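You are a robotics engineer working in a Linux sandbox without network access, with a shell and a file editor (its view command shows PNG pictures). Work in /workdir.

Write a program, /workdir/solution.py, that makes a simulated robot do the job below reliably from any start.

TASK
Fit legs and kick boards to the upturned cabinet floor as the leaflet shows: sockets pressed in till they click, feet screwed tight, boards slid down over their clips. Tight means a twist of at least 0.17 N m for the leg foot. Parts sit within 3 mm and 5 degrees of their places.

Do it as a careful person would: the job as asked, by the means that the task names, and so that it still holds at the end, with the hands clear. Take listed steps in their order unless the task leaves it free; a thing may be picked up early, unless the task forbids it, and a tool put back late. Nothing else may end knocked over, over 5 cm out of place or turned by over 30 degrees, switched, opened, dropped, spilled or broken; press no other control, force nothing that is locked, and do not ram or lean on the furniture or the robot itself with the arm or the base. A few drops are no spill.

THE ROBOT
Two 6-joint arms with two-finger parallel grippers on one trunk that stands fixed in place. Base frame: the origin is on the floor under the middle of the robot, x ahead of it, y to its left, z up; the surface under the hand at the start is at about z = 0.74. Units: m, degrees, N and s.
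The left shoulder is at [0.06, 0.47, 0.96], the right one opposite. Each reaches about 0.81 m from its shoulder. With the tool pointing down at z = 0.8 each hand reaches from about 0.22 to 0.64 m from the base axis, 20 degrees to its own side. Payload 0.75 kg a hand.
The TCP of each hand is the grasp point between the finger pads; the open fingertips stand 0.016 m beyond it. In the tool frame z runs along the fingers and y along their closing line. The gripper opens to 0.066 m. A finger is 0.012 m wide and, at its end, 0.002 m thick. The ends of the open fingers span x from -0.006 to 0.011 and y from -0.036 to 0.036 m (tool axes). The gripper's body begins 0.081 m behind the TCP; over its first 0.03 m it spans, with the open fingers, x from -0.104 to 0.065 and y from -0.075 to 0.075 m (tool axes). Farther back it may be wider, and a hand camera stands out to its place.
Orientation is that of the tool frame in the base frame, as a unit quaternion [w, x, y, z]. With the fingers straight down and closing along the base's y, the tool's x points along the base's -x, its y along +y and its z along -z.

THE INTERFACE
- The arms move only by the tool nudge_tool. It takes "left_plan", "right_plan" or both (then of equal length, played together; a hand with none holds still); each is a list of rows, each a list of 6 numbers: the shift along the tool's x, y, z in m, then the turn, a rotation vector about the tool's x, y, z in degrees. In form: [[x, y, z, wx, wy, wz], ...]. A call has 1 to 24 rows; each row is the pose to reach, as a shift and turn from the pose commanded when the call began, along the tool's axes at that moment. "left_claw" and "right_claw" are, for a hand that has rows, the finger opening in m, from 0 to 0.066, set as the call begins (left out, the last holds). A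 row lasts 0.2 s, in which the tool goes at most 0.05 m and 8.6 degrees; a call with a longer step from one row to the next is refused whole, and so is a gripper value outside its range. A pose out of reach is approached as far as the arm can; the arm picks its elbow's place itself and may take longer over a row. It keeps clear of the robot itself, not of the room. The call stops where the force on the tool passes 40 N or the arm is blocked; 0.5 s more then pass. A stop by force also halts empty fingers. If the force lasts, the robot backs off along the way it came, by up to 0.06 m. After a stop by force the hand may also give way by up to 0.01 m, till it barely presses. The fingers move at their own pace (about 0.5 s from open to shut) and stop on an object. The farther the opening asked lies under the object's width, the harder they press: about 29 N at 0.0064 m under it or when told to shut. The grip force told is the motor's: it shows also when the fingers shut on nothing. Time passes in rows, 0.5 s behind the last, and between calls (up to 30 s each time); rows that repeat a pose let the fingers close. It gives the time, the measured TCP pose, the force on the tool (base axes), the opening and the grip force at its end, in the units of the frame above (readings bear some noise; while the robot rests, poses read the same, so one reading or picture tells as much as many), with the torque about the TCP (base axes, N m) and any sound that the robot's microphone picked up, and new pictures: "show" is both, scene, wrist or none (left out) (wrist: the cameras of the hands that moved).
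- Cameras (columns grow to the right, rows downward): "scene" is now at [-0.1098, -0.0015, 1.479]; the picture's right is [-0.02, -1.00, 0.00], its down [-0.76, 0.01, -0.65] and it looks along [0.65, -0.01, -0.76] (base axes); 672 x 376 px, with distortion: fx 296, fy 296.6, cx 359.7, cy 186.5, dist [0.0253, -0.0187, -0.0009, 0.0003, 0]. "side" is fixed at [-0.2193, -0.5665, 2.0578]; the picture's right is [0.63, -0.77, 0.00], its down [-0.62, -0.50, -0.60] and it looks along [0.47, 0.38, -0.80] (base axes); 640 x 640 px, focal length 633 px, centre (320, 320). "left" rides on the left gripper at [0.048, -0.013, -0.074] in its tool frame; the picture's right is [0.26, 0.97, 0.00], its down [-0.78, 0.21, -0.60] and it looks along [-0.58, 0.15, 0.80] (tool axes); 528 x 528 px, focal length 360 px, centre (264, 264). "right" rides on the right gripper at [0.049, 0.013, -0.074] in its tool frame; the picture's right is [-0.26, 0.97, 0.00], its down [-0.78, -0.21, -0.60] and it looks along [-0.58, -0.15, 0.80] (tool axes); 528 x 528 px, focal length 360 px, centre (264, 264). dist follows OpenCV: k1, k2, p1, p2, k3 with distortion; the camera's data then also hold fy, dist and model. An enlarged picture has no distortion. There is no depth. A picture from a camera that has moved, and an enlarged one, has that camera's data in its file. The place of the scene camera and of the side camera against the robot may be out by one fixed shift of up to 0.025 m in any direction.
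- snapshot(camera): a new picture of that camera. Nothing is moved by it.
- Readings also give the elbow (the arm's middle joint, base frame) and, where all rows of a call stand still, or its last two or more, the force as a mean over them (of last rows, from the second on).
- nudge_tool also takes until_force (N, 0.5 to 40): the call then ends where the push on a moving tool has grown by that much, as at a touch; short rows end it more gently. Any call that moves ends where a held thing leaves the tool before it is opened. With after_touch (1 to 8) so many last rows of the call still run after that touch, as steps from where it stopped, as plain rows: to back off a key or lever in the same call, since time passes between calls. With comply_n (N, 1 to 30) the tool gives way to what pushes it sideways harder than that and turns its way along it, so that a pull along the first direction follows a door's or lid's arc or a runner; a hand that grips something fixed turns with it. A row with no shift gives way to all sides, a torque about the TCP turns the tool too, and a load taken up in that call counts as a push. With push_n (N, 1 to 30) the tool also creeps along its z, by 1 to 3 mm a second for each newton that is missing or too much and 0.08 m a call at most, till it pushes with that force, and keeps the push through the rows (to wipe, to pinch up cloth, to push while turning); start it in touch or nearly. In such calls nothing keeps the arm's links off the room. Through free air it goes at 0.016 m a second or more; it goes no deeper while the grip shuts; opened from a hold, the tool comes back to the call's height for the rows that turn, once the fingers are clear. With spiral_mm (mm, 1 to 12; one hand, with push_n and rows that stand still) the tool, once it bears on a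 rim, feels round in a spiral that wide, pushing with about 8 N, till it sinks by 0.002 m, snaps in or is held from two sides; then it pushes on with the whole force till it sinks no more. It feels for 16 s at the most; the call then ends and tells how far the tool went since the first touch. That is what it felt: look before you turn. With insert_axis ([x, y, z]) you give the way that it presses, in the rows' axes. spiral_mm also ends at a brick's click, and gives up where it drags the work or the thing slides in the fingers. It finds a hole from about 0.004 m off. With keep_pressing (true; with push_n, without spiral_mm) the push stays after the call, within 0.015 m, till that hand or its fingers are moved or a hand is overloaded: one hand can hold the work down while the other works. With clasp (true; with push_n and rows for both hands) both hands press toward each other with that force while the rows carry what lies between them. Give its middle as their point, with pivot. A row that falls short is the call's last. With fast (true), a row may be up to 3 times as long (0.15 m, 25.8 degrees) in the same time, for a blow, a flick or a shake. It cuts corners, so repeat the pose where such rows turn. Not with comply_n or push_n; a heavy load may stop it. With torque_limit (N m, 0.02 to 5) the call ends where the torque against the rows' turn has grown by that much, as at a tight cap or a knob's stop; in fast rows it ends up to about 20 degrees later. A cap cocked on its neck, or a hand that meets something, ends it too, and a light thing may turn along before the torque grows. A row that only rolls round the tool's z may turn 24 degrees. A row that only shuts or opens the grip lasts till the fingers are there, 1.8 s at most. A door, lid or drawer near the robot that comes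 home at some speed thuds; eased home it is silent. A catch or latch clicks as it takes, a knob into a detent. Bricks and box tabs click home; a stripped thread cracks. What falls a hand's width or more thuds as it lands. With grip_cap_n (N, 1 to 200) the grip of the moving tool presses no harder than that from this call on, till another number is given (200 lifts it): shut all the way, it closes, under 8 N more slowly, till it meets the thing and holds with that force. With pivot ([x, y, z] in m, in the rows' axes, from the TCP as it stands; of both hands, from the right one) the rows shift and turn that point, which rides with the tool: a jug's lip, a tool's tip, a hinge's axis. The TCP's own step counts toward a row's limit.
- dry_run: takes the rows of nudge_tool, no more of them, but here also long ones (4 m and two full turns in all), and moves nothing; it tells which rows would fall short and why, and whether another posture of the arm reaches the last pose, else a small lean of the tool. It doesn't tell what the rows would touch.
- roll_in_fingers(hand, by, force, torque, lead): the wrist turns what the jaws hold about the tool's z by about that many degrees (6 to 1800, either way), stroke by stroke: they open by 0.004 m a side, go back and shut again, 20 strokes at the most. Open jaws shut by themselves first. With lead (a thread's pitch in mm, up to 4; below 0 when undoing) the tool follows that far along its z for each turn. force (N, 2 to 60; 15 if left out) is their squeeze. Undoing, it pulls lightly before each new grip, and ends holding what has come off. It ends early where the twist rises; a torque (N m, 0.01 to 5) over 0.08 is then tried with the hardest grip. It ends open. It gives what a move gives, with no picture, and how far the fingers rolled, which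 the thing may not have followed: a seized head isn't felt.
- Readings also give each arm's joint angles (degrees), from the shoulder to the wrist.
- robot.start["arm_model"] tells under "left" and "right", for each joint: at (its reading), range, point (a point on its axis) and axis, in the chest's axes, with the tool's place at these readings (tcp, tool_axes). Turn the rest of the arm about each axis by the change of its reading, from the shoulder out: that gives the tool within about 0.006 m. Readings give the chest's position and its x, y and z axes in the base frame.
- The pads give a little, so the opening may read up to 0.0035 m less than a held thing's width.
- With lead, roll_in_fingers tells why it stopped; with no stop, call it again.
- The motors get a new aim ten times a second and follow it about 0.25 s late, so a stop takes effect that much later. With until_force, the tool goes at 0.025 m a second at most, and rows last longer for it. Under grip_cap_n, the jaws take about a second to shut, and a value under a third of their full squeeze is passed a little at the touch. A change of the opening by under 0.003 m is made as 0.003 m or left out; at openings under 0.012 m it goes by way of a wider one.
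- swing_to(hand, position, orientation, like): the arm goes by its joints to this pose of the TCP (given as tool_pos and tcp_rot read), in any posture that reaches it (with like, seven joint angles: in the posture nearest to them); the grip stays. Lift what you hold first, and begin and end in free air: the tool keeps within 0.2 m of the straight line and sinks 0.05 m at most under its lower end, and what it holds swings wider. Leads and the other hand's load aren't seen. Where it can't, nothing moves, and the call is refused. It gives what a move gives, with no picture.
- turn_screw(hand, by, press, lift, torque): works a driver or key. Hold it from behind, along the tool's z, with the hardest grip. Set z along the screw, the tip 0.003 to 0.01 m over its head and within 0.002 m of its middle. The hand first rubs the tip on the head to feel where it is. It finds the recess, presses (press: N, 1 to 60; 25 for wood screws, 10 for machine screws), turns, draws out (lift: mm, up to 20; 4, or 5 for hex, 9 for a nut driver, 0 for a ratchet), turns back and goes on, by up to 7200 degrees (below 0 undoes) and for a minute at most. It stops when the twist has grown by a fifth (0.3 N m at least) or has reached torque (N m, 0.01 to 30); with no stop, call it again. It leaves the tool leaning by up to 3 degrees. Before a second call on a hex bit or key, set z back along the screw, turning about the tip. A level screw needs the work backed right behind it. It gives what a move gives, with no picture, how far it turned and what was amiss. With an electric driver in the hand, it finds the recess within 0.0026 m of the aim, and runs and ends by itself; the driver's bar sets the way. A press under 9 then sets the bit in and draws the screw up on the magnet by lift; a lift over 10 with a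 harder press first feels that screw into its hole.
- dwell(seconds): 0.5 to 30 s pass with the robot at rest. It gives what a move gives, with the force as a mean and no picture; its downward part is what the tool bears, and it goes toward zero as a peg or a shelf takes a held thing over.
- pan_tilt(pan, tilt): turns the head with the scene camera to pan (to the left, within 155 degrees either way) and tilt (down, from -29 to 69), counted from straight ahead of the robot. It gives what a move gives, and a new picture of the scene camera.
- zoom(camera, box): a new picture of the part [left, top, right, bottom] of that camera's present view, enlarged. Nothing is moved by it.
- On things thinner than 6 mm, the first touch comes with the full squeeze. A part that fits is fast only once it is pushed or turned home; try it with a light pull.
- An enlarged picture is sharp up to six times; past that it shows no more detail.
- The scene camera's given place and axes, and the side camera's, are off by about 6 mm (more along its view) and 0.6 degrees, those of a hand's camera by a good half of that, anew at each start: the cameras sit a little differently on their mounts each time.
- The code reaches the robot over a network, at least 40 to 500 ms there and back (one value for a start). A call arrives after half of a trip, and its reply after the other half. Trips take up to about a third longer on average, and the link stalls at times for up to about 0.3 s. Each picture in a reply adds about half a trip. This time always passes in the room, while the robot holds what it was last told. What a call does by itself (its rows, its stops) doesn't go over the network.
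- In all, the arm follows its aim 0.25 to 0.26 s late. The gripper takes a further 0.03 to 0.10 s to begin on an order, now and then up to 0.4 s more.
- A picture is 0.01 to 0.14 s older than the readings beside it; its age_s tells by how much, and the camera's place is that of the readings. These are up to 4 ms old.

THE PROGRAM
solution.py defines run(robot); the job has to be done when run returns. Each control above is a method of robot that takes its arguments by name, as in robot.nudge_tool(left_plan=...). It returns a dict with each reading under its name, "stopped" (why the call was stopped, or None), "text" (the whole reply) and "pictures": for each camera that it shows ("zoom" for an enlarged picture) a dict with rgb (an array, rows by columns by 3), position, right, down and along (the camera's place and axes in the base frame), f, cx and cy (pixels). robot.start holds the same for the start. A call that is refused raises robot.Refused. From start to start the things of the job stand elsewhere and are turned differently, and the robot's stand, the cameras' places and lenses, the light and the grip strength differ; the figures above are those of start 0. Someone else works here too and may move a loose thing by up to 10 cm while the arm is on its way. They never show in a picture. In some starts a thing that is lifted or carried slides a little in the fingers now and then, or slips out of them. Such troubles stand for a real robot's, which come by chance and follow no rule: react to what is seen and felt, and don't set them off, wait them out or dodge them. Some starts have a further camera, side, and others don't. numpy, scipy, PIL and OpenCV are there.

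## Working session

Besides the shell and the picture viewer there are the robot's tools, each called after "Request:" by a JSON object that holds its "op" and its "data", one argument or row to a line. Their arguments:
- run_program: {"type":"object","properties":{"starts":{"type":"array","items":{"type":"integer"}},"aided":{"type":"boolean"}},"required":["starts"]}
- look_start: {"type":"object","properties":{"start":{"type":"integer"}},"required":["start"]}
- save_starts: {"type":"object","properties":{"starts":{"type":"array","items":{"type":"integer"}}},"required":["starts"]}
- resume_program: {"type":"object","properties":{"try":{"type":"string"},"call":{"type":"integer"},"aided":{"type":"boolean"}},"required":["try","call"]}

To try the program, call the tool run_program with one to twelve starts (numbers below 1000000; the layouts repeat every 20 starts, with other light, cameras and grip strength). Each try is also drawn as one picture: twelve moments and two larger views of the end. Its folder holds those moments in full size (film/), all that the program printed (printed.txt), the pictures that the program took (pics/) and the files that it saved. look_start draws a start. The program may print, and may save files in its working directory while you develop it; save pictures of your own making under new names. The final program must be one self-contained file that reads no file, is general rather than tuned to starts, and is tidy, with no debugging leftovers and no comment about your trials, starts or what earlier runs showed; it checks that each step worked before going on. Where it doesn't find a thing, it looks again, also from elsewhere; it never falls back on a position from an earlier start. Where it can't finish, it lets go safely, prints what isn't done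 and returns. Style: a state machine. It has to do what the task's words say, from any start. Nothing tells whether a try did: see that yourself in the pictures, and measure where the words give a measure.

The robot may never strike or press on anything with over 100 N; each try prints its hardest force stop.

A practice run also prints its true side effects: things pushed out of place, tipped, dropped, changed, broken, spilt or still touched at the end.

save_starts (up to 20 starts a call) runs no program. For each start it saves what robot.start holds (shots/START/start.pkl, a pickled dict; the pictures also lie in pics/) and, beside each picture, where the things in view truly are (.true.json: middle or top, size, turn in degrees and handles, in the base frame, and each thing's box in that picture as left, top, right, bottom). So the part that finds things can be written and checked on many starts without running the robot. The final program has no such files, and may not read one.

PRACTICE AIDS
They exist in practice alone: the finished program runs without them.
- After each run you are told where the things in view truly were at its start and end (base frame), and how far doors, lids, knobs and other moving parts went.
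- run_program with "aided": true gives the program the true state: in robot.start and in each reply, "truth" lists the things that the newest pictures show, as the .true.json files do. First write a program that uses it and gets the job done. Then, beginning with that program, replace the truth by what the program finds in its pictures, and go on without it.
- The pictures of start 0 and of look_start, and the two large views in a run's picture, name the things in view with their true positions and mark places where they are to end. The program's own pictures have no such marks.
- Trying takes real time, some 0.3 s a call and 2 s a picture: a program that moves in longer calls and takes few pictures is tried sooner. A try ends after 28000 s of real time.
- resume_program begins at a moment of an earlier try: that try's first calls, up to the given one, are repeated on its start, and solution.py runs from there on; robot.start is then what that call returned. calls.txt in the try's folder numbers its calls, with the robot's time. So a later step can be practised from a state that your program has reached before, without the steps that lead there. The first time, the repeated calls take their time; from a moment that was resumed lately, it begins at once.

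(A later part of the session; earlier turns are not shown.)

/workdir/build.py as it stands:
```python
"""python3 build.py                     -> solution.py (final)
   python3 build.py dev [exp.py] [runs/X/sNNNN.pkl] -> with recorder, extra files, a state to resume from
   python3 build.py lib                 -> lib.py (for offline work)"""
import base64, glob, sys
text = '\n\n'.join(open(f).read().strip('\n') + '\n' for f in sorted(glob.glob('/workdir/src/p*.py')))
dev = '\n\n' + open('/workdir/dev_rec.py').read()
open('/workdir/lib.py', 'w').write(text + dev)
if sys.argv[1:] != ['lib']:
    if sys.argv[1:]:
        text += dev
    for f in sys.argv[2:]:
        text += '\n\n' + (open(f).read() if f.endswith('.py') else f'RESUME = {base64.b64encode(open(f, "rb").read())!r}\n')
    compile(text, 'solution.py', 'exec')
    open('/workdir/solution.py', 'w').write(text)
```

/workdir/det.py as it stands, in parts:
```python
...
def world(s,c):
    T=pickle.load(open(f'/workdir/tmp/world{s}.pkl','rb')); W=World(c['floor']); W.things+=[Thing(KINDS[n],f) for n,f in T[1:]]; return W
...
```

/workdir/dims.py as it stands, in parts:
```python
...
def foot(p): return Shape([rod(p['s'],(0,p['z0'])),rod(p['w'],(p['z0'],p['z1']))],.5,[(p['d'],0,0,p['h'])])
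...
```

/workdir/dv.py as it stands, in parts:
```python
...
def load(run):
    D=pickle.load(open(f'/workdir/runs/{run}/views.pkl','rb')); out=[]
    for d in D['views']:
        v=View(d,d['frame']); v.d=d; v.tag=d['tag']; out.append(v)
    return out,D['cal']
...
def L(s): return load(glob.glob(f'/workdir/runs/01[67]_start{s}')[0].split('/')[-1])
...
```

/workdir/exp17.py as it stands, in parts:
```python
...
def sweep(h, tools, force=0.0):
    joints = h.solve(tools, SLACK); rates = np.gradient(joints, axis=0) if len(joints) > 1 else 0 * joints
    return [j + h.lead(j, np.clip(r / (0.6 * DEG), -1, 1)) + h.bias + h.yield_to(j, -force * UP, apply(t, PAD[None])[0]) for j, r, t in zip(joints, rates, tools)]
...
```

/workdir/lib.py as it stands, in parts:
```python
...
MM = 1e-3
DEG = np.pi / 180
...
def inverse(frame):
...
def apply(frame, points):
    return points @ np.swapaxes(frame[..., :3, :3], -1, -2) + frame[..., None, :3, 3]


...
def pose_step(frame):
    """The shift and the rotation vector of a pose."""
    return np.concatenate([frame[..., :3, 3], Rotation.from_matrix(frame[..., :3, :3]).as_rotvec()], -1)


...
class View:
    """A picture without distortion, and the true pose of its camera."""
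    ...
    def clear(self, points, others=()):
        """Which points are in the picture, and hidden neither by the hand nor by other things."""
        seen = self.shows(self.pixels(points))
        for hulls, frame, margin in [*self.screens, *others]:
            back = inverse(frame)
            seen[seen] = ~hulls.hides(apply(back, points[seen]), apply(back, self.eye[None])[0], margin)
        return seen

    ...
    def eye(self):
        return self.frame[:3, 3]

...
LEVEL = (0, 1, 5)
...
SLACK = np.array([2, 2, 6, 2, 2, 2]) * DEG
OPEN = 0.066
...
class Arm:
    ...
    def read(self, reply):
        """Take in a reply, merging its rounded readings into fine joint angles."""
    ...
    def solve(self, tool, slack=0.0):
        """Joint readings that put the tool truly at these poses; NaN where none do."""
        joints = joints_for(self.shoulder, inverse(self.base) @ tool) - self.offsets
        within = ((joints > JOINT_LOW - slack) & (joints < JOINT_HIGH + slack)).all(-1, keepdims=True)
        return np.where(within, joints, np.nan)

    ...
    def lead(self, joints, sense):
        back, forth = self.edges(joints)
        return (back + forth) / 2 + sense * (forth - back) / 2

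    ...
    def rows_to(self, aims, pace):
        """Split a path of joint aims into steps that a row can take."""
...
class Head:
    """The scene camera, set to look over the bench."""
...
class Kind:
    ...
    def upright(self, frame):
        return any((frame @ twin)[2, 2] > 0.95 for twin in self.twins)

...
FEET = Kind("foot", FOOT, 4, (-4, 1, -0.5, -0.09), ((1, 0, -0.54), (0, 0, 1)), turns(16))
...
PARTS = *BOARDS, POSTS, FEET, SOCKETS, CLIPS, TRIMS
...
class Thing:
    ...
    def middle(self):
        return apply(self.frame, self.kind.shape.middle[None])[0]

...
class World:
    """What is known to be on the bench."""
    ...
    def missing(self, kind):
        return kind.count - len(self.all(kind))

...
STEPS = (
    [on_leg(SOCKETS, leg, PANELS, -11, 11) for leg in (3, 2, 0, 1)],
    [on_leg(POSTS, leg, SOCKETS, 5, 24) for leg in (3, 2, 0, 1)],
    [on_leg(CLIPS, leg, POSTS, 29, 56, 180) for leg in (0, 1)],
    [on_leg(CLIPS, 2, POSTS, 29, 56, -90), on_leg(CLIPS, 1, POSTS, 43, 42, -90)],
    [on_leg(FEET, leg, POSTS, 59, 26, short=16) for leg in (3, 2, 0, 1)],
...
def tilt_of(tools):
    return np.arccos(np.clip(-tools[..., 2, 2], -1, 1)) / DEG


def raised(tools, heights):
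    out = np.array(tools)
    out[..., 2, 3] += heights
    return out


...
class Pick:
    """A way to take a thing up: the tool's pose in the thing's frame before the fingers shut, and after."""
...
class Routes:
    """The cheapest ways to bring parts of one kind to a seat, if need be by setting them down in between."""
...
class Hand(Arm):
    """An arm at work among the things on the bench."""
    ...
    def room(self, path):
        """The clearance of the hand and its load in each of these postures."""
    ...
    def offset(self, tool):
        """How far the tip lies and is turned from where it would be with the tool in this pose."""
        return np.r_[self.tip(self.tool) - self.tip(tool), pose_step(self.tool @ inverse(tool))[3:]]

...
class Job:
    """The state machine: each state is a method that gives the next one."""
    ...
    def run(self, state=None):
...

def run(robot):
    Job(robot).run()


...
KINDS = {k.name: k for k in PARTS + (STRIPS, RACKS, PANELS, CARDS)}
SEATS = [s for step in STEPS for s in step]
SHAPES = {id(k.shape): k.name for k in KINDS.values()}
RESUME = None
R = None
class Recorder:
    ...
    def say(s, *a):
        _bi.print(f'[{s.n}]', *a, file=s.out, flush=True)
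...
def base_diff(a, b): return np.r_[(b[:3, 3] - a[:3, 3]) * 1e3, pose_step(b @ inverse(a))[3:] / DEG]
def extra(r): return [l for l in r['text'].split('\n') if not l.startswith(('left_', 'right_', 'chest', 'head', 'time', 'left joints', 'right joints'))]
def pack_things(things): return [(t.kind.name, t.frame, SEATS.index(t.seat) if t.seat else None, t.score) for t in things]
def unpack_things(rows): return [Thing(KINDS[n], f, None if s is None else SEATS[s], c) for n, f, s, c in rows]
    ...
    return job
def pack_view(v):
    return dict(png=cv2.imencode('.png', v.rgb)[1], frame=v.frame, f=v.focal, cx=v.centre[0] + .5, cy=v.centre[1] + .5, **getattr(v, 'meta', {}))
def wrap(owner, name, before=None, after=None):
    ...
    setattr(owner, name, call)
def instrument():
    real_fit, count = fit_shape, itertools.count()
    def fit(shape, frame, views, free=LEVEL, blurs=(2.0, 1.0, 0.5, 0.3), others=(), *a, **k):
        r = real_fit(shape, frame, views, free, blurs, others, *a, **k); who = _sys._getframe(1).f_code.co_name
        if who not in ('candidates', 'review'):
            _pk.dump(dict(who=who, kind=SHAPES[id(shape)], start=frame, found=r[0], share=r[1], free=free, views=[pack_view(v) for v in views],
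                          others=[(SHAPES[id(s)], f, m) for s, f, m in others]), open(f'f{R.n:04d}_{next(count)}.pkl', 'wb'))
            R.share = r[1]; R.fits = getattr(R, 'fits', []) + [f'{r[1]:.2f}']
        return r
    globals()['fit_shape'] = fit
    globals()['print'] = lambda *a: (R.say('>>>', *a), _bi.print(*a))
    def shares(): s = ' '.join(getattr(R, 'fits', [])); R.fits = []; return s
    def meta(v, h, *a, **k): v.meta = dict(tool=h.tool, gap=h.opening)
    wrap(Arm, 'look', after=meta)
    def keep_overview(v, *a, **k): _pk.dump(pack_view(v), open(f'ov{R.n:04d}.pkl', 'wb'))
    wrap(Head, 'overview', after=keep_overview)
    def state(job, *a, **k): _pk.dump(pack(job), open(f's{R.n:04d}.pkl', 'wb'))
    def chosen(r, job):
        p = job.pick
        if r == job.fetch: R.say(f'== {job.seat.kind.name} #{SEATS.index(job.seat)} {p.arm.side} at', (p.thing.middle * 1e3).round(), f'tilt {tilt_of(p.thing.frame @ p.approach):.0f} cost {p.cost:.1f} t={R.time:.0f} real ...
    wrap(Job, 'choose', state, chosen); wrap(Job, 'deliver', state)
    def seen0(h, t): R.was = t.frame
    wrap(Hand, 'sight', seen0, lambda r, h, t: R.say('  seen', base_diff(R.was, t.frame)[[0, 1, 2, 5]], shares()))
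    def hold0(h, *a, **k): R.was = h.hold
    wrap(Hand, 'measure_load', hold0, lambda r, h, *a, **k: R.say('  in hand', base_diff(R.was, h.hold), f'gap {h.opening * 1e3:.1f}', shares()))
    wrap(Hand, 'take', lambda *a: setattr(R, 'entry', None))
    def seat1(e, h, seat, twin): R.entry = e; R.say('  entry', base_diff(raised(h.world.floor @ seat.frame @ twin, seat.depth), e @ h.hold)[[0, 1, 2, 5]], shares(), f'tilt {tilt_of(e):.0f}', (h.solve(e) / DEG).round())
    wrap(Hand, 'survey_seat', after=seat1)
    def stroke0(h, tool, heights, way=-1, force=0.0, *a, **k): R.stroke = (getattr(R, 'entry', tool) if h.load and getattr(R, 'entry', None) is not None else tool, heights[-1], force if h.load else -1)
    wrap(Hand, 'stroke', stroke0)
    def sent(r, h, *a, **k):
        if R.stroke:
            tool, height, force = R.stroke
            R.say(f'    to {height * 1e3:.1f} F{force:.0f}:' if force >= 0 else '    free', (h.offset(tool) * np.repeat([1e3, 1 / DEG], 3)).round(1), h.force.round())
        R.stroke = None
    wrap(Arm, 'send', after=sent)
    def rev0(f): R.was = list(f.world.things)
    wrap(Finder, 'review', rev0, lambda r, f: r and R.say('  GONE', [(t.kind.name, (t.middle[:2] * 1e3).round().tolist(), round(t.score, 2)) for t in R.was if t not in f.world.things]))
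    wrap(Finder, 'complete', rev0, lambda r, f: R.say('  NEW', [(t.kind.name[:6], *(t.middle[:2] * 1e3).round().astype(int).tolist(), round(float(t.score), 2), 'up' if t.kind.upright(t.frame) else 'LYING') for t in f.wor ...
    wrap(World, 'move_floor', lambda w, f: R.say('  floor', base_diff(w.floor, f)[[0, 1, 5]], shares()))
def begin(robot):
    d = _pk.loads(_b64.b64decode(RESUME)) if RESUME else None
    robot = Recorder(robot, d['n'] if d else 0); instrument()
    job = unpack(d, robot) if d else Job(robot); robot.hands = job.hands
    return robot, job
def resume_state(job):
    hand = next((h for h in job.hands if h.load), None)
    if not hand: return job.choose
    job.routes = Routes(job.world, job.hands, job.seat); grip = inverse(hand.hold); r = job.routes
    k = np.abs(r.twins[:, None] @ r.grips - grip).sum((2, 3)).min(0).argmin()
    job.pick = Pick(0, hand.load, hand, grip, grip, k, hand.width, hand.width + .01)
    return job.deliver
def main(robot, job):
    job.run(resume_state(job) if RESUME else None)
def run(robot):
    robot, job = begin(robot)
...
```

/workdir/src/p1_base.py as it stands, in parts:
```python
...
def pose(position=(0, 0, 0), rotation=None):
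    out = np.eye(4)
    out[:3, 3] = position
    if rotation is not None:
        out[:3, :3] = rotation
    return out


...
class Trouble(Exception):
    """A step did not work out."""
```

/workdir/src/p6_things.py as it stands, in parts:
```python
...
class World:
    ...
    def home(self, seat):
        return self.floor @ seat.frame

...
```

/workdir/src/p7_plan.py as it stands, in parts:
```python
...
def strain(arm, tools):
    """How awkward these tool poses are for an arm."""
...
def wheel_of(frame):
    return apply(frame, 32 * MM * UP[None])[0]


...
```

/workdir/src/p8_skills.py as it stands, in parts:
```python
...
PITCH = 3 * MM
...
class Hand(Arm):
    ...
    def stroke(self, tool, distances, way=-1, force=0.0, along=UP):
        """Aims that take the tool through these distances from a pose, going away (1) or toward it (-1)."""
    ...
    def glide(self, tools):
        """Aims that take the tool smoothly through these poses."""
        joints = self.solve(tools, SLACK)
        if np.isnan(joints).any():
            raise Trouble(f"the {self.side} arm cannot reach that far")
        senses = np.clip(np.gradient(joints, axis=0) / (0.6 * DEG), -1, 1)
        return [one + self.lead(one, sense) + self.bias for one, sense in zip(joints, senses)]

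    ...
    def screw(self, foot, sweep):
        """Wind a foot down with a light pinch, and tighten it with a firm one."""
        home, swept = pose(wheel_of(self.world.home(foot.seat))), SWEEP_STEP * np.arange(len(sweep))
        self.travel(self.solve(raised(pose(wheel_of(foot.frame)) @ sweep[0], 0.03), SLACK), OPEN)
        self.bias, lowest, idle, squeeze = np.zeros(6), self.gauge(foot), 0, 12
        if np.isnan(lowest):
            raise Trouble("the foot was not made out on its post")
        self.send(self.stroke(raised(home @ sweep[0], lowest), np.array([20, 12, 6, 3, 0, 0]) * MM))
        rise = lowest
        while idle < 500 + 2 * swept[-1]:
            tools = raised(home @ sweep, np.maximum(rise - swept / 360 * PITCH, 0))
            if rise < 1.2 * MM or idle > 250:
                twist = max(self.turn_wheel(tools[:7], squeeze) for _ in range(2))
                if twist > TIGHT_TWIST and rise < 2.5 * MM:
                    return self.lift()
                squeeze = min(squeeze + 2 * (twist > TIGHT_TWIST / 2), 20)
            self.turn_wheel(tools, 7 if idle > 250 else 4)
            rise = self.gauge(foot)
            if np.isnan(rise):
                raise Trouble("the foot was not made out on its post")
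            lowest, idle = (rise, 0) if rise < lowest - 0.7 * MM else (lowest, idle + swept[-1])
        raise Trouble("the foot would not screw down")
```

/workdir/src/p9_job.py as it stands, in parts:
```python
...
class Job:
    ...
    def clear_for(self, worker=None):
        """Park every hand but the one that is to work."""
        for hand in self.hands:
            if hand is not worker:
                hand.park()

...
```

```bash
cd /workdir && python3 - <<'EOF'
import re
s = open('dev_rec.py').read()
s = s.replace("SEATS = [s for step in STEPS for s in step]\n", "")
a = s.index("def pack_things"); b = s.index("def pack_view")
s = s[:a] + '''def pack_things(things): return [(t.kind.name, t.frame, SEATS.index(t.seat) if t.seat else None, t.score, t.fast, t.tries) for t in things]
def unpack_things(rows): return [Thing(KINDS[n], f, None if s is None else SEATS[s], *more) for n, f, s, *more in rows]
def pack(job):
    w = job.world
    hands = [dict({k: v for k, v in h.__dict__.items() if k not in ('robot', 'world', 'load', 'lens')}, load=w.things.index(h.load) if h.load in w.things else None,
                  lens={k: v for k, v in h.lens.items() if k != 'rgb'}) for h in job.hands]
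    v = job.head.whole
    return dict(n=R.n, hands=hands, things=pack_things(w.things), bench=w.bench, head=(job.head.correction, v.frame, v.focal, v.centre),
                seat=SEATS.index(job.routes.seat) if job.routes else None, counts=(job.setbacks, job.fetches, job.searches))
def unpack(d, robot):
    real = Hand.__init__; Hand.__init__ = lambda *a: None
    job = Job(robot); Hand.__init__ = real
    things = unpack_things(d['things']); w = job.world = World(things[0].frame); w.things += things[1:]; w.bench = d['bench']
    for h, s in zip(job.hands, d['hands']):
        h.parked = False
        h.__dict__.update(s); h.robot, h.world, h.load = robot, w, None if s['load'] is None else w.things[s['load']]
        h.lens = dict(h.lens, rgb=np.zeros((528, 528, 3), np.uint8))
    job.head = Head.__new__(Head); c, f, focal, centre = d['head']; job.head.robot, job.head.correction = robot, c
    job.head.whole = View(dict(rgb=np.zeros((376, 672, 3), np.uint8), f=focal, cx=centre[0] + .5, cy=centre[1] + .5), f)
    job.routes = None if d['seat'] is None else Routes(w, job.hands, SEATS[d['seat']])
    job.setbacks, job.fetches, job.searches = d.get('counts', (0, 0, 0))
    return job
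''' + s[b:]
a = s.index("def instrument"); b = s.index("def begin")
s = s[:a] + '''def instrument():
    real_locate, real_fit, count = locate, fit_shape, itertools.count()
    R.pending = []
    def record(who, shape, start, r, free, view, others):
        R.pending.append(dict(who=who, kind=SHAPES[id(shape)], start=start, found=r[0], share=r[1], free=free, view=view, others=[(SHAPES[id(s)], f, m) for s, f, m in others]))
    def loc(shape, view, frames, shifts, free, others=(), *a, **k):
        r = real_locate(shape, view, frames, shifts, free, others, *a, **k)
        record(_sys._getframe(1).f_code.co_name, shape, frames[len(frames) // 2], r, free, view, others); return r
    def fit(shape, frame, view, free=LEVEL, blurs=(1.5, 0.8, 0.5, 0.3), others=(), *a, **k):
        r = real_fit(shape, frame, view, free, blurs, others, *a, **k)
        if _sys._getframe(1).f_code.co_name == 'find_floor': R.floor_share = r[1]
        return r
    globals()['locate'], globals()['fit_shape'] = loc, fit
    def said(*a):
        if a and str(a[0]).startswith('Setback') and not isinstance(_sys.exc_info()[1], Trouble): R.say(_tb.format_exc())
        shares(); R.say('>>>', *a); _bi.print(*a)
    globals()['print'] = said
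    def shares(final=None):
        if not R.pending: return ''
        best = max(R.pending, key=lambda d: d['share'])
        if final is not None: best = min(R.pending, key=lambda d: np.abs(d['found'] - final).sum())
        R.pending = []
        _pk.dump(dict({k: v for k, v in best.items() if k != 'view'}, views=[pack_view(best['view'])]), open(f'f{R.n:04d}_{next(count)}.pkl', 'wb'))
        return f"{best['share']:.2f}"
    def meta(v, h, *a, **k): v.meta = dict(tool=h.tool, gap=h.opening)
    wrap(Arm, 'look', after=meta)
    def keep_overview(v, *a, **k): _pk.dump(pack_view(v), open(f'ov{R.n:04d}.pkl', 'wb'))
    wrap(Head, 'overview', after=keep_overview)
    def state(job, *a, **k): _pk.dump(pack(job), open(f's{R.n:04d}.pkl', 'wb'))
    def chosen(r, job):
        p = job.pick; clock = f't={R.time:.0f} real={_tm.time() - R.t0:.0f}/{R.spent:.0f}'
        if r == job.fetch: R.say(f'== {p.thing.kind.name} #{SEATS.index(job.routes.seat)} {p.arm.side} at', (p.thing.middle * 1e3).round(), f'tilt {tilt_of(p.thing.frame @ p.approach):.0f} cost {p.cost:.1f}', clock)
        else: R.say('==', r.__name__, clock)
    wrap(Job, 'choose', state, chosen); wrap(Job, 'deliver', state)
    def seen0(h, t): R.was = t.frame
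    wrap(Hand, 'sight', seen0, lambda r, h, t: R.say('  seen', base_diff(R.was, t.frame)[[0, 1, 2, 5]], shares(t.frame)))
    def hold0(h, *a, **k): R.was = h.hold
    wrap(Hand, 'measure_load', hold0, lambda r, h, *a, **k: R.say('  in hand', base_diff(R.was, h.hold), f'gap {h.opening * 1e3:.1f}', shares(h.load.frame)))
    wrap(Hand, 'measure_guide', None, lambda r, h, g, m: R.say('  guide', g.kind.name, ((apply(r, m[None])[0] - m) * 1e3).round(1), (pose_step(r)[3:] / DEG).round(1), shares()))
    wrap(Hand, 'gauge', None, lambda r, h, t: R.say(f'  gauge {r * 1e3:.1f}', shares()))
    wrap(Hand, 'turn_wheel', None, lambda r, h, tools, sq: R.say(f'  wheel n={len(tools)} sq={sq} twist {r:.2f}', (h.offset(tools[0]) * np.repeat([1e3, 1 / DEG], 3)).round(1)))
    wrap(Hand, 'screw', lambda h, f, sweep: R.say(f'  screw #{SEATS.index(f.seat)} {h.side} sweep {len(sweep) * SWEEP_STEP} tilt {tilt_of(sweep[0]):.0f}'))
    wrap(Hand, 'tamp', lambda h, t, tool: (setattr(R, 'entry', tool), R.say(f'  tamp #{SEATS.index(t.seat)} {h.side} tilt {tilt_of(tool):.0f}')))
    wrap(Hand, 'set_down', lambda h, f: (setattr(R, 'entry', None), R.say('  set down at', (f[:3, 3] * 1e3).round())))
    wrap(Hand, 'take', lambda *a: setattr(R, 'entry', None))
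    def seat1(e, h, seat, twin): R.entry = e; R.say('  entry', base_diff(raised(h.world.floor @ seat.frame @ twin, seat.depth), e @ h.hold)[[0, 1, 2, 5]], f'tilt {tilt_of(e):.0f}', (h.solve(e) / DEG).round())
    wrap(Hand, 'survey_seat', after=seat1)
    def stroke0(h, tool, heights, way=-1, force=0.0, *a, **k): R.stroke = (R.entry if getattr(R, 'entry', None) is not None else tool, heights[-1], force if h.load or force else -1)
    wrap(Hand, 'stroke', stroke0)
    def sent(r, h, *a, **k):
        if R.stroke:
            tool, height, force = R.stroke
            R.say(f'    to {height * 1e3:.1f} F{force:.0f}:' if force >= 0 else '    free', (h.offset(tool) * np.repeat([1e3, 1 / DEG], 3)).round(1), h.force.round())
        R.stroke = None
    wrap(Arm, 'send', after=sent)
    wrap(Hand, 'park', lambda h: setattr(R, 'entry', None) if not h.parked else None)
    def rev0(f): R.was = list(f.world.things)
    wrap(Finder, 'review', rev0, lambda r, f: r and R.say('  GONE', [(t.kind.name, (t.middle[:2] * 1e3).round().tolist(), round(t.score, 2)) for t in R.was if t not in f.world.things]))
    wrap(Finder, 'complete', rev0, lambda r, f: R.say('  NEW', [(t.kind.name[:6], *(t.middle[:2] * 1e3).round().astype(int).tolist(), round(float(t.score), 2), 'up' if t.kind.upright(t.frame) else 'LYING') for t in f.world.things if t not in R.was and (len(R.was) > 1 or t.score < .5)], 'missing', [k.name for k in PARTS if f.world.missing(k)]))
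    wrap(World, 'move_floor', lambda w, f: R.say('  floor', base_diff(w.floor, f)[[0, 1, 5]], f'{R.floor_share:.2f}'))
''' + s[b:]
a = s.index("def resume_state"); b = s.index("def run(robot)")
s = s[:a] + '''def resume_state(job):
    hand = next((h for h in job.hands if h.load), None)
    if not hand: return job.choose
    grip = inverse(hand.hold); r = job.routes
    k = np.abs(r.twins[:, None] @ r.grips - grip).sum((2, 3)).min(0).argmin()
    job.pick = Pick(0, hand.load, hand, grip, grip, k, hand.width, hand.width + .01)
    return job.deliver
def main(robot, job):
    job.run(resume_state(job) if RESUME else job.calibrate)
''' + s[b:]
open('dev_rec.py', 'w').write(s)
EOF
python3 build.py lib && python3 -c "import lib" && python3 -m pyflakes lib.py 2>/dev/null | head; cat plan.py; cat det.py; cat par.sh; cat dv.py; cat show.py
```

```text
from det import *
class Fake:
    start=pickle.load(open('/workdir/shots/0/start.pkl','rb'))
def arms_of(c):
    out=[]
    for d in c['arms']:
        a=Arm(Fake,d['side']); a.__dict__.update(d); out.append(a)
    return out
def job(s):
    V,c=L(s); W=world(s,c); arms=arms_of(c); t0=time.time(); out=[]; n=0
    for step in STEPS:
        for seat in step:
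            note=''
            for tries in range(4):
                R=Routes(W,arms,seat); loose=[t for t in W.all(seat.kind) if t.seat is None]
                p=R.best_pick(loose)
                if p is None: note+=' FAIL'+('(seat)' if R.values.min()>=NEVER else str([tuple((t.middle[:2]*1e3).astype(int).tolist()) for t in loose])); th=loose[0]; break
                th=p.thing; grips=R.twins[:,None]@R.grips; g=grips.reshape(-1,4,4); g=g[np.abs(g-p.grip).sum((1,2)).argmin()]; skew=gap(g,p.grip)[1]/DEG
                if skew>1: g=min((turn_@p.grip for turn_ in [inverse(th.frame)@spun(th.frame,th.middle,turn('z',k)) for k in(-12,12,-22,22,-32,32)]),key=lambda x:np.abs(grips.reshape(-1,4,4)-x).sum((1,2)).min())
                W.held=[th]; k=np.abs(grips-g).sum((2,3)).min(0).argmin(); fit=R.fitting_costs(p.arm,g[None],np.array([p.width])).min() if R.extra[k]<1 and skew<1 else NEVER
                cost,spot=R.set_down(p.arm,g,p.width,(th,)); W.held=[]; n+=1
                tl=tilt_of(th.frame@p.grip)
                if fit<=cost:
                    if note or p.cost>5: note+=f' {p.arm.side[0]}{tl:.0f}>{fit:.0f}'
                    break
                note+=f' {p.arm.side[0]}{tl:.0f}{"s" if skew>1 else ""}c{p.cost:.0f}'; th.frame=spot
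            th.frame=W.floor@seat.frame; th.seat=seat
            if note: out.append(f'{seat.kind.name[:2]}{step.index(seat)}:{note}')
    print(s,f'{time.time()-t0:.0f}s n={n}',' |'.join(out),flush=True)
if __name__=='__main__':
    for s in map(int,sys.argv[1:]): job(s)
from dv import *
import sys,time
def mosaic(V,c):
    lens=dict(rgb=np.zeros((800,2300,3),np.uint8),f=1000.,cx=1150.,cy=430.); m=View(lens,c['whole'])
    K=lambda v:np.array([[v.focal,0,v.centre[0]],[0,v.focal,v.centre[1]],[0,0,1]])
    for v in V:
        if v.tag=='tile': cv2.warpPerspective(v.rgb,K(m)@m.frame[:3,:3].T@v.frame[:3,:3]@np.linalg.inv(K(v)),(2300,800),m.rgb,cv2.INTER_LINEAR,cv2.BORDER_TRANSPARENT)
    return m
def survey(s):
    V,c=L(s); m=mosaic(V,c); W=World(c['floor']); F=Finder(m,W); F.complete()
    return W,m,F
KINDS={k.name:k for k in PARTS+(STRIPS,RACKS,PANELS,CARDS)}
def world(s,c):
    T=pickle.load(open(f'/workdir/tmp/world{s}.pkl','rb')); W=World(c['floor']); W.things+=[Thing(KINDS[n],f) for n,f in T[1:]]; return W
if __name__=='__main__':
  for s in map(int,sys.argv[1:]):
    t0=time.time(); W,m,F=survey(s); T=truth(s); out=[]
    for th in W.things[2:]:
        same=[true_pose(t)[1] for t in T if KIND[t['name']][0] is th.kind.shape]; e=''
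        if same and th.kind is not FEET:
            d,a=min(((np.linalg.norm(apply(f,th.kind.shape.middle[None])[0]-th.middle)/MM,min(gap(f@w,th.frame)[1] for w in th.kind.twins)/DEG) for f in same))
            if d>11 or a>4: e=f'!!{d:.0f}mm{a:.0f}d'
        if e or th.score<.58 or th.frame[2,2]<.99: out.append(f'{th.kind.name[:2]}{th.score*100:.0f}{e}'+('' if th.frame[2,2]>.99 else 'L'))
    print(s,f'{time.time()-t0:.0f}s',' '.join(out),'MISSING',[k.name for k in PARTS+(STRIPS,RACKS) if W.missing(k)],flush=True)
    cv2.imwrite(f'tmp/det{s}.jpg',draw(m,[(t.kind.shape,t.frame) for t in W.things])[...,::-1])
    pickle.dump([(t.kind.name,t.frame) for t in W.things],open(f'tmp/world{s}.pkl','wb'))
#!/bin/bash
# par.sh script.py args... : runs the script on two halves of the args
export OMP_NUM_THREADS=1 OPENBLAS_NUM_THREADS=1
s=$1; shift; a=(); b=(); i=0
for x in "$@"; do if (( i % 2 )); then b+=($x); else a+=($x); fi; i=$((i+1)); done
python3 $s "${a[@]}" > tmp/o1 2>&1 & python3 $s "${b[@]}" > tmp/o2 2>&1; wait; cat tmp/o1 tmp/o2
from lib import *
import pickle
from tools import grid
np.set_printoptions(precision=2, suppress=True, linewidth=170)
def load(run):
    D=pickle.load(open(f'/workdir/runs/{run}/views.pkl','rb')); out=[]
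    for d in D['views']:
        v=View(d,d['frame']); v.d=d; v.tag=d['tag']; out.append(v)
    return out,D['cal']
def fingers(v,m=1.0*MM):
    if 'gap' in v.d and v.tag!='hand': v.screens=[(Hulls(finger(1,v.d['gap'])+finger(-1,v.d['gap'])),v.d['tool'],m)]
def draw(v,items,k=1,others=()):
    I=cv2.resize(np.clip((v.rgb/255.)**.7*255,0,255).astype(np.uint8),None,fx=k,fy=k,interpolation=cv2.INTER_CUBIC)
    for shape,frame in items:
        i,p,s,c=shape.outline(apply(inverse(frame),v.eye[None])[0]); w=apply(frame,p); ok=v.clear(w,others)
        for q,cc in zip(v.pixels(w[ok]),c[ok]): cv2.circle(I,tuple((((q+.5)*k-.5)*16).astype(int)),16,(0,255,0) if cc>.5 else (255,0,255),-1,cv2.LINE_AA,4)
    return I
KIND={'leg socket':(SOCKET,0),'leg post':(POST,0),'kick board clip':(CLIP,270),'leg foot':(FOOT,0),'corner trim':(TRIM,90),'long kick board':(LONG_BOARD,0),'short kick board':(SHORT_BOARD,0)}
def true_pose(t):
    S,k=KIND[t['name']]; return S,level_pose(*t['centre'],(t['yaw']+k)*DEG)@pose(-S.middle)
import glob, json
def L(s): return load(glob.glob(f'/workdir/runs/01[67]_start{s}')[0].split('/')[-1])
def truth(s):
    th={}
    for f in glob.glob(f'/workdir/shots/{s}/pics/*.true.json'):
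        for t in json.load(open(f))['things']: th[(t['name'],tuple(t['centre']))]=t
    return list(th.values())
"""show.py RUN call[_k] ... : overlays of the fits made at these calls -> tmp/s.jpg"""
from dv import *
import sys
def unview(d):
    v=View(dict(d,rgb=cv2.imdecode(d['png'],1)),d['frame']); v.d=d
    if 'gap' in d: v.screens=[(Hulls(finger(1,d['gap'])+finger(-1,d['gap'])),d['tool'],2.5*MM)]
    return v
def fits(run,pat):
    for f in sorted(glob.glob(f'runs/{run}/f{pat or "[0-9]"}*.pkl'),key=lambda f:(f.split('/')[-1][:5],int(f.split('_')[-1][:-4]))):
        d=pickle.load(open(f,'rb')); d['views']=[unview(v) for v in d['views']]; d['others']=[(KINDS[n].shape,fr,m) for n,fr,m in d['others']]; d['shape']=KINDS[d['kind']].shape; d['name']=f.split('/')[-1][1:-4]
        yield d
if __name__=='__main__':
    ims=[]
    for c in sys.argv[2:]:
        for d in fits(sys.argv[1],c.zfill(4) if '_' not in c else c.split('_')[0].zfill(4)+'_'+c.split('_')[1]):
            for v in d['views']:
                I=draw(v,[(d['shape'],d['found'])],1,d['others']); cv2.putText(I,f"{d['name']} {d['who']} {d['share']:.2f}",(4,16),0,.5,(255,255,0),1); ims.append(I)
    grid(ims,min(len(ims),3 if len(ims)<7 else 4),'tmp/s.jpg',1 if len(ims)<7 else .8)
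```

```bash
cd /workdir && cat > plan.py <<'EOF'
"""offline kinematic run of the whole Job with perfect perception"""
from det import *
import lib, traceback
class Fake:
    start=pickle.load(open('/workdir/shots/0/start.pkl','rb'))
    class Refused(Exception): pass
LOG=[]
class FakeHand(Hand):
    pad=0; rows=0; calls=0; rise=0
    def send(s,aims,claw=None,**k):
        rows=s.rows_to(aims,3 if k.get('fast') else 1); FakeHand.rows+=len(rows); FakeHand.calls+=1+len(rows)//24
        s.aim=aims[-1]; q=s.aim-s.lead(s.aim,s.sense); s.joints=s.aim-s.lead(q,s.sense)
        if claw is not None: s.opening=max(min(claw,OPEN),s.pad)
    def follow(s,path,claw=None,extra=0.):
        if len(path)>8 and s.travelling:
            c=np.array([s.joints,*path]); p=np.linspace(c[:-1],c[1:],6).reshape(-1,6); r=s.room(p).min()
            if r<2*MM: LOG.append(f'[room {r*1e3:.0f}]')
        Hand.follow(s,path,claw,extra)
    travelling=False
    def travel(s,*a):
        s.travelling=True
        try: Hand.travel(s,*a)
        finally: s.travelling=False
    def swing(s,j): s.aim=j+s.lead(j,0); s.joints=j; s.sense=np.zeros(6)
    def sight(s,t): pass
    def take(s,p):
        s.pad=p.width-.6*MM; Hand.take(s,p); s.pad=0
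    def measure_load(s): s.load.frame=s.tool@s.hold
    def check_load(s): pass
    def measure_guide(s,g,m): return np.eye(4)
    def clicked(s): return True
    def yield_to(s,*a,**k): return 0
    def set_down(s,f): LOG.append('down'); Hand.set_down(s,f)
    def gauge(s,t):
        h=s.world.home(t.seat)
        if t.kind is FEET: t.frame=raised(h,max(t.frame[2,3]-h[2,3]-s.rise,0)); s.rise=0
        elif s.tamped: t.frame=h
        s.tamped=False
        return t.frame[2,3]-h[2,3]
    tamped=False
    def tamp(s,t,tool): LOG.append(f'tamp{s.side[0]}{tilt_of(tool):.0f}'); s.tamped=True; Hand.tamp(s,t,tool)
    def turn_wheel(s,tools,sq):
        Hand.turn_wheel(s,tools,sq); s.rise+=len(tools)*5/360*PITCH; return .4 if sq>10 else .1
    def screw(s,f,sw): LOG.append(f'sw{s.side[0]}{len(sw)*5}/{tilt_of(sw[0]):.0f}'); Hand.screw(s,f,sw)
class FakeJob(Job):
    def check(s): s.clear_for(); return s.choose if s.setbacks<8 else None
    def survey(s): return None
    def fetch(s):
        p=s.pick; n=SEATS.index(s.routes.seat)
        if p.cost>4 or n>15 or s.routes.world is not s.world: LOG.append(f'{p.thing.kind.name[:2]}{n}{p.arm.side[0]}{tilt_of(p.thing.frame@p.approach):.0f}c{p.cost:.0f}')
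        else: LOG.append(p.arm.side[0])
        return Job.fetch(s)
def said(*a):
    LOG.append('<<'+str(a[0])+'>>')
    if sys.exc_info()[1] is not None and not isinstance(sys.exc_info()[1],Trouble): LOG.append(traceback.format_exc())
lib.print=said
def make(s):
    V,c=L(s); W=world(s,c); j=FakeJob(Fake); j.hands=[FakeHand(Fake,d['side']) for d in c['arms']]; j.world=W
    for h,d in zip(j.hands,c['arms']): h.__dict__.update(d); h.world=W; h.swing(h.rest); h.parked=True
    return j
if __name__=='__main__':
    for s in map(int,sys.argv[1:]):
        LOG.clear(); FakeHand.rows=FakeHand.calls=0; t0=time.time(); j=make(s); j.run(j.choose)
        print(s,f'{time.time()-t0:.0f}s n={j.fetches} rows={FakeHand.rows} calls={FakeHand.calls}',' '.join(LOG),flush=True)
EOF
time ./par.sh plan.py 0 3
```

```text
0 78s n=17 rows=2675 calls=264 l l down r l so3l45c6 down r l r l l l l l down r cl11l45c5 down r l swl190/5 <<Setback: the left arm cannot reach that far.>> swl190/5 <<Setback: the left arm cannot reach that far.>> swl190/5 <<Setback: the left arm cannot reach that far.>> <<Not done: 4 x foot, 1 x long board, 1 x short board, 1 x corner trim>>
3 119s n=27 rows=6795 calls=586 r l down r l down r l down r r r l l down r l down r l down r l down r cl11l50c6 down r r swr80/50 r swr135/25 r swr155/20 r swr335/0 lo16r0c0 sh17r0c0 co18r35c1 tampr0 <<All parts are fitted.>>
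real	1m59.843s
user	3m9.961s
sys	0m6.763s
```

```bash
cd /workdir && python3 - <<'EOF'
s=open('src/p8_skills.py').read()
old=s[s.index("        home, swept = pose(wheel_of"):s.index("        while idle < 500")]
new='''        home, swept = pose(wheel_of(self.world.home(foot.seat))), SWEEP_STEP * np.arange(len(sweep))
        hovers = raised(pose(wheel_of(foot.frame)) @ sweep, 0.03)
        first = (strain(self, hovers) + swept / 360).argmin()
        self.travel(self.solve(hovers[first], SLACK), OPEN)
        self.bias, idle, squeeze = np.zeros(6), 0, 12
        rise = lowest = self.gauge(foot)
        if np.isnan(rise):
            raise Trouble("the foot was not made out on its post")
        tools = raised(home @ sweep, rise)
        self.send(self.stroke(tools[first], np.array([20, 12, 6, 3, 0, 0]) * MM) + self.glide(tools[[*range(first, 0, -1), 0, 0]]))
'''
s=s.replace(old,new)
open('src/p8_skills.py','w').write(s)
EOF
python3 build.py dev && (nohup ./par.sh plan.py 0 1 2 4 5 6 7 8 9 10 11 12 13 14 15 16 17 18 19 > tmp/plan.out 2>&1 &) ; sleep 240; cat tmp/o1 tmp/o2
```

```text
0 91s n=24 rows=5785 calls=504 l l down r l so3l45c6 down r l r l l l l l down r cl11l45c5 down r l swl190/5 r swr115/35 l swl335/0 r swr335/0 lo16r20c3 down lo16l0c0 sh17r5c0 co18r15c0 tampr0 <<All parts are fitted.>>
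2 120s n=26 rows=6018 calls=526 r l down r l l down r r l down r l po7l55c7 down r l l down r l down r l down r r swr105/40 r swr335/0 r swr335/0 fo15r45c6 [room -4] swr335/0 lo16r0c0 sh17r0c0 co18r15c0 tampr0 <<All parts are fitted.>>
1 32s n=19 rows=5070 calls=432 l l l l l l l l l l l l l swl335/0 r swl105/40 r swl335/0 r swl335/0 lo16r30c1 sh17r20c0 co18r15c0 tampr0 <<All parts are fitted.>>
4 61s n=21 rows=5659 calls=482 l r l l l l down r l l l l l down r l l swl110/35 r swr110/40 r swl335/0 r swr335/0 lo16r10c0 sh17r10c0 co18r50c2 tampr0 <<All parts are fitted.>>
6 74s n=22 rows=5404 calls=470 l l down r l l down r l l l l l l l down r l l swl330/0 r swr115/35 l swl340/0 r swr335/0 lo16r15c0 sh17r5c0 co18r15c0 tampr0 <<All parts are fitted.>>
```

Request:
{"op": "run_program", "data": {
  "starts": [1,4,6]
}}

```text
start 1: the program did not end by itself; ended at 2200 s after 1005 calls; force stops 0; side effects: none; picture: runs/027_start1/film.png
truly, at the start (base frame, m): leg post middle [0.659, 0.301, 0.78], turned 150.0 degrees; leg post middle [0.304, 0.473, 0.78], turned 161.0 degrees; leg post middle [0.672, 0.054, 0.78], turned -18.0 degrees; leg post middle [0.354, 0.584, 0.78], turned 94.0 degrees; kick board clip middle [0.334, 0.314, 0.747], turned -85.0 degrees; kick board clip middle [0.69, 0.476, 0.747], turned 16.0 degrees; kick board clip middle [0.536, 0.482, 0.747], turned -169.0 degrees; kick board clip middle [0.532, 0.632, 0.747], turned -15.0 degrees; long kick board middle [0.413, -0.236, 0.793], turned -7.0 degrees; short kick board middle [0.404, -0.311, 0.793], turned -7.0 degrees; corner trim middle [0.562, -0.398, 0.785], turned -100.0 degrees; leg socket middle [0.439, 0.489, 0.76], turned 63.0 degrees; leg socket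 middle [0.473, 0.362, 0.76], turned 97.0 degrees; leg socket middle [0.648, 0.125, 0.76], turned -67.0 degrees; leg socket middle [0.579, 0.385, 0.76], turned -45.0 degrees; leg foot middle [0.347, -0.16, 0.76], turned 164.0 degrees
truly, at the end (base frame, m): leg post middle [0.545, 0.015, 0.803], turned 180.0 degrees; leg post middle [0.416, 0.185, 0.803], turned 179.0 degrees; leg post middle [0.415, 0.015, 0.803], turned -90.0 degrees; leg post middle [0.546, 0.185, 0.803], turned 89.0 degrees; kick board clip middle [0.408, 0.185, 0.794], turned -91.0 degrees; kick board clip middle [0.415, 0.007, 0.808], turned -1.0 degrees; kick board clip middle [0.545, 0.007, 0.794], turned 0.0 degrees; kick board clip middle [0.408, 0.015, 0.794], turned -91.0 degrees; long kick board middle [0.413, -0.236, 0.793], turned -7.0 degrees; short kick board middle [0.404, -0.311, 0.793], turned -7.0 degrees; corner trim middle [0.562, -0.398, 0.785], turned -100.0 degrees; leg socket middle [0.545, 0.014, 0.767], turned 180.0 degrees; leg socket middle [0.546, 0.185, 0.767], turned 90.0 degrees; leg socket middle [0.415, 0.015, 0.767], turned 0.0 degrees; leg socket middle [0.416, 0.185, 0.767], turned 0.0 degrees; leg foot middle [0.546, 0.185, 0.84], turned -171.0 degrees
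Setback: a foot is not where it was.
Setback: a foot is not where it was.
Setback: a foot is not where it was.
Setback: a foot is not where it was.
Setback: a foot is not where it was.
Setback: a foot is not where it was.
Setback: no foot was found that a hand can fit.
Setback: no foot was found that a hand can fit.
Setback: the left arm was stopped in row 7 (left hand): the held thing left the tool; the commanded pose is now the measured one.

start 4: the program ran to its end; ended at 391 s after 218 calls; force stops 1, the hardest at 40 N; side effects: none; picture: runs/027_start4/film.png
truly, at the start (base frame, m): leg post middle [0.703, 0.18, 0.78], turned -164.0 degrees; leg post middle [0.464, 0.53, 0.78], turned -178.0 degrees; leg post middle [0.587, 0.484, 0.78], turned 94.0 degrees; leg post middle [0.554, 0.305, 0.78], turned 30.0 degrees; kick board clip middle [0.35, 0.243, 0.747], turned 53.0 degrees; kick board clip middle [0.595, 0.219, 0.747], turned 130.0 degrees; kick board clip middle [0.357, 0.346, 0.747], turned -40.0 degrees; kick board clip middle [0.501, 0.231, 0.747], turned 15.0 degrees; long kick board middle [0.422, -0.491, 0.785], turned -51.0 degrees; short kick board middle [0.517, -0.282, 0.785], turned 2.0 degrees; corner trim middle [0.778, -0.355, 0.785], turned -63.0 degrees; leg socket middle [0.428, 0.225, 0.76], turned -169.0 degrees; leg socket middle [0.411, 0.426, 0.76], turned 95.0 degrees; leg socket middle [0.33, 0.132, 0.76], turned -14.0 degrees; leg socket middle [0.548, 0.387, 0.76], turned -48.0 degrees; leg foot middle [0.326, -0.156, 0.759], turned -72.0 degrees
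truly, at the end (base frame, m): leg post middle [0.703, 0.18, 0.78], turned -164.0 degrees; leg post middle [0.464, 0.53, 0.78], turned -178.0 degrees; leg post middle [0.587, 0.484, 0.78], turned 94.0 degrees; leg post middle [0.554, 0.305, 0.78], turned 30.0 degrees; kick board clip middle [0.35, 0.243, 0.747], turned 53.0 degrees; kick board clip middle [0.595, 0.219, 0.747], turned 130.0 degrees; kick board clip middle [0.357, 0.346, 0.747], turned -40.0 degrees; kick board clip middle [0.501, 0.231, 0.747], turned 15.0 degrees; long kick board middle [0.422, -0.491, 0.785], turned -51.0 degrees; short kick board middle [0.517, -0.282, 0.785], turned 2.0 degrees; corner trim middle [0.778, -0.355, 0.785], turned -63.0 degrees; leg socket middle [0.428, 0.225, 0.76], turned -169.0 degrees; leg socket middle [0.462, -0.035, 0.791], turned 45.0 degrees; leg socket middle [0.481, 0.068, 0.772], turned 16.0 degrees; leg socket middle [0.615, 0.352, 0.76], turned -48.0 degrees; leg foot middle [0.174, -0.159, 0.065], turned -70.0 degrees
Setback: a socket is not where it was.
Setback: the right arm was stopped in row 3 (right hand): the force on the tool passed its limit at 40 N (the readings are from after the stop); the commanded pose is now the measured one.
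Setback: the right arm was stopped in row 8 (right hand): the arm was blocked; the commanded pose is now the measured one.
Setback: the right arm was stopped in row 8 (right hand): the arm was blocked; the commanded pose is now the measured one.
Setback: the right arm was stopped in row 8 (right hand): the arm was blocked; the commanded pose is now the measured one.
Setback: the right arm was stopped in row 6 (right hand): the arm was blocked; the commanded pose is now the measured one.
Setback: the right arm was stopped in row 8 (right hand): the arm was blocked; the commanded pose is now the measured one.
Setback: the right arm was stopped in row 7 (right hand): the arm was blocked; the commanded pose is now the measured one.
Setback: the right arm was stopped in row 13 (right hand): the arm was blocked; the commanded pose is now the measured one.
Setback: the right arm was stopped in row 12 (right hand): the arm was blocked; the commanded pose is now the measured one.
Setback: the right arm cannot reach that far.
Setback: the cabinet floor was not made out.
Setback: the cabinet floor was not made out.
Setback: the cabinet floor was not made out.
Setback: the cabinet floor was not made out.
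Setback: the cabinet floor was not made out.
Setback: the cabinet floor was not made out.
Setback: the cabinet floor was not made out.
Setback: the cabinet floor was not made out.
Setback: the cabinet floor was not made out.
Setback: the cabinet floor was not made out.
Setback: the cabinet floor was not made out.
Setback: the cabinet floor was not made out.
Setback: the cabinet floor was not made out.
Setback: the cabinet floor was not made out.
Setback: the cabinet floor was not made out.
Setback: the cabinet floor was not made out.
Setback: the cabinet floor was not made out.
Setback: the cabinet floor was not made out.
Setback: the cabinet floor was not made out.
Not done: 3 x socket, 4 x post, 4 x clip, 4 x foot, 1 x long board, 1 x short board, 1 x corner trim

start 6: the program ran to its end; ended at 2975 s after 1361 calls; force stops 0; side effects: none; picture: runs/027_start6/film.png
truly, at the start (base frame, m): leg post middle [0.364, 0.31, 0.78], turned -84.0 degrees; leg post middle [0.483, 0.348, 0.78], turned 19.0 degrees; leg post middle [0.407, 0.388, 0.78], turned 76.0 degrees; leg post middle [0.598, 0.247, 0.78], turned 169.0 degrees; kick board clip middle [0.532, 0.564, 0.747], turned -42.0 degrees; kick board clip middle [0.589, 0.331, 0.747], turned 164.0 degrees; kick board clip middle [0.382, 0.455, 0.747], turned -60.0 degrees; kick board clip middle [0.704, 0.452, 0.747], turned 38.0 degrees; long kick board middle [0.522, -0.434, 0.785], turned -174.0 degrees; short kick board middle [0.431, -0.325, 0.793], turned -12.0 degrees; corner trim middle [0.611, -0.269, 0.785], turned -148.0 degrees; leg socket middle [0.303, 0.271, 0.76], turned -85.0 degrees; leg socket middle [0.392, 0.538, 0.76], turned -14.0 degrees; leg socket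 middle [0.668, 0.272, 0.76], turned 59.0 degrees; leg socket middle [0.499, 0.432, 0.76], turned 85.0 degrees; leg foot middle [0.278, -0.141, 0.759], turned -119.0 degrees
truly, at the end (base frame, m): leg post middle [0.544, -0.038, 0.803], turned 179.0 degrees; leg post middle [0.417, 0.134, 0.803], turned -1.0 degrees; leg post middle [0.546, 0.133, 0.803], turned 89.0 degrees; leg post middle [0.414, -0.036, 0.803], turned 89.0 degrees; kick board clip middle [0.409, 0.135, 0.794], turned -91.0 degrees; kick board clip middle [0.407, -0.036, 0.794], turned -90.0 degrees; kick board clip middle [0.544, -0.046, 0.794], turned -1.0 degrees; kick board clip middle [0.414, -0.044, 0.808], turned -1.0 degrees; long kick board middle [0.522, -0.434, 0.785], turned -174.0 degrees; short kick board middle [0.431, -0.325, 0.793], turned -12.0 degrees; corner trim middle [0.611, -0.269, 0.785], turned -148.0 degrees; leg socket middle [0.416, 0.134, 0.767], turned -91.0 degrees; leg socket middle [0.544, -0.037, 0.767], turned -91.0 degrees; leg socket middle [0.414, -0.036, 0.767], turned 89.0 degrees; leg socket middle [0.546, 0.133, 0.767], turned 89.0 degrees; leg foot middle [0.424, 0.334, 0.759], turned -171.0 degrees
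Setback: the left arm was stopped in row 16 (left hand): the held thing left the tool; the commanded pose is now the measured one.
Setback: the left arm was stopped in row 16 (left hand): the held thing left the tool; the commanded pose is now the measured one.
Setback: the left arm was stopped in row 16 (left hand): the held thing left the tool; the commanded pose is now the measured one.
Setback: the foot would not go in.
Setback: the post was not made out past the foot.
Setback: the post was not made out past the foot.
Setback: the post was not made out past the foot.
Setback: the post was not made out past the foot.
Setback: the post was not made out past the foot.
Setback: the post was not made out past the foot.
Setback: the post was not made out past the foot.
Setback: the post was not made out past the foot.
Setback: the post was not made out past the foot.
Setback: the post was not made out past the foot.
Setback: the post was not made out past the foot.
Setback: the post was not made out past the foot.
Setback: the post was not made out past the foot.
Setback: the post was not made out past the foot.
Setback: the post was not made out past the foot.
Setback: the post was not made out past the foot.
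Setback: the post was not made out past the foot.
Setback: the post was not made out past the foot.
Setback: the post was not made out past the foot.
Setback: the post was not made out past the foot.
Setback: the post was not made out past the foot.
Setback: the post was not made out past the foot.
Setback: the post was not made out past the foot.
Setback: the post was not made out past the foot.
Setback: the post was not made out past the foot.
Setback: the post was not made out past the foot.
Not done: 4 x foot, 1 x long board, 1 x short board, 1 x corner trim
```

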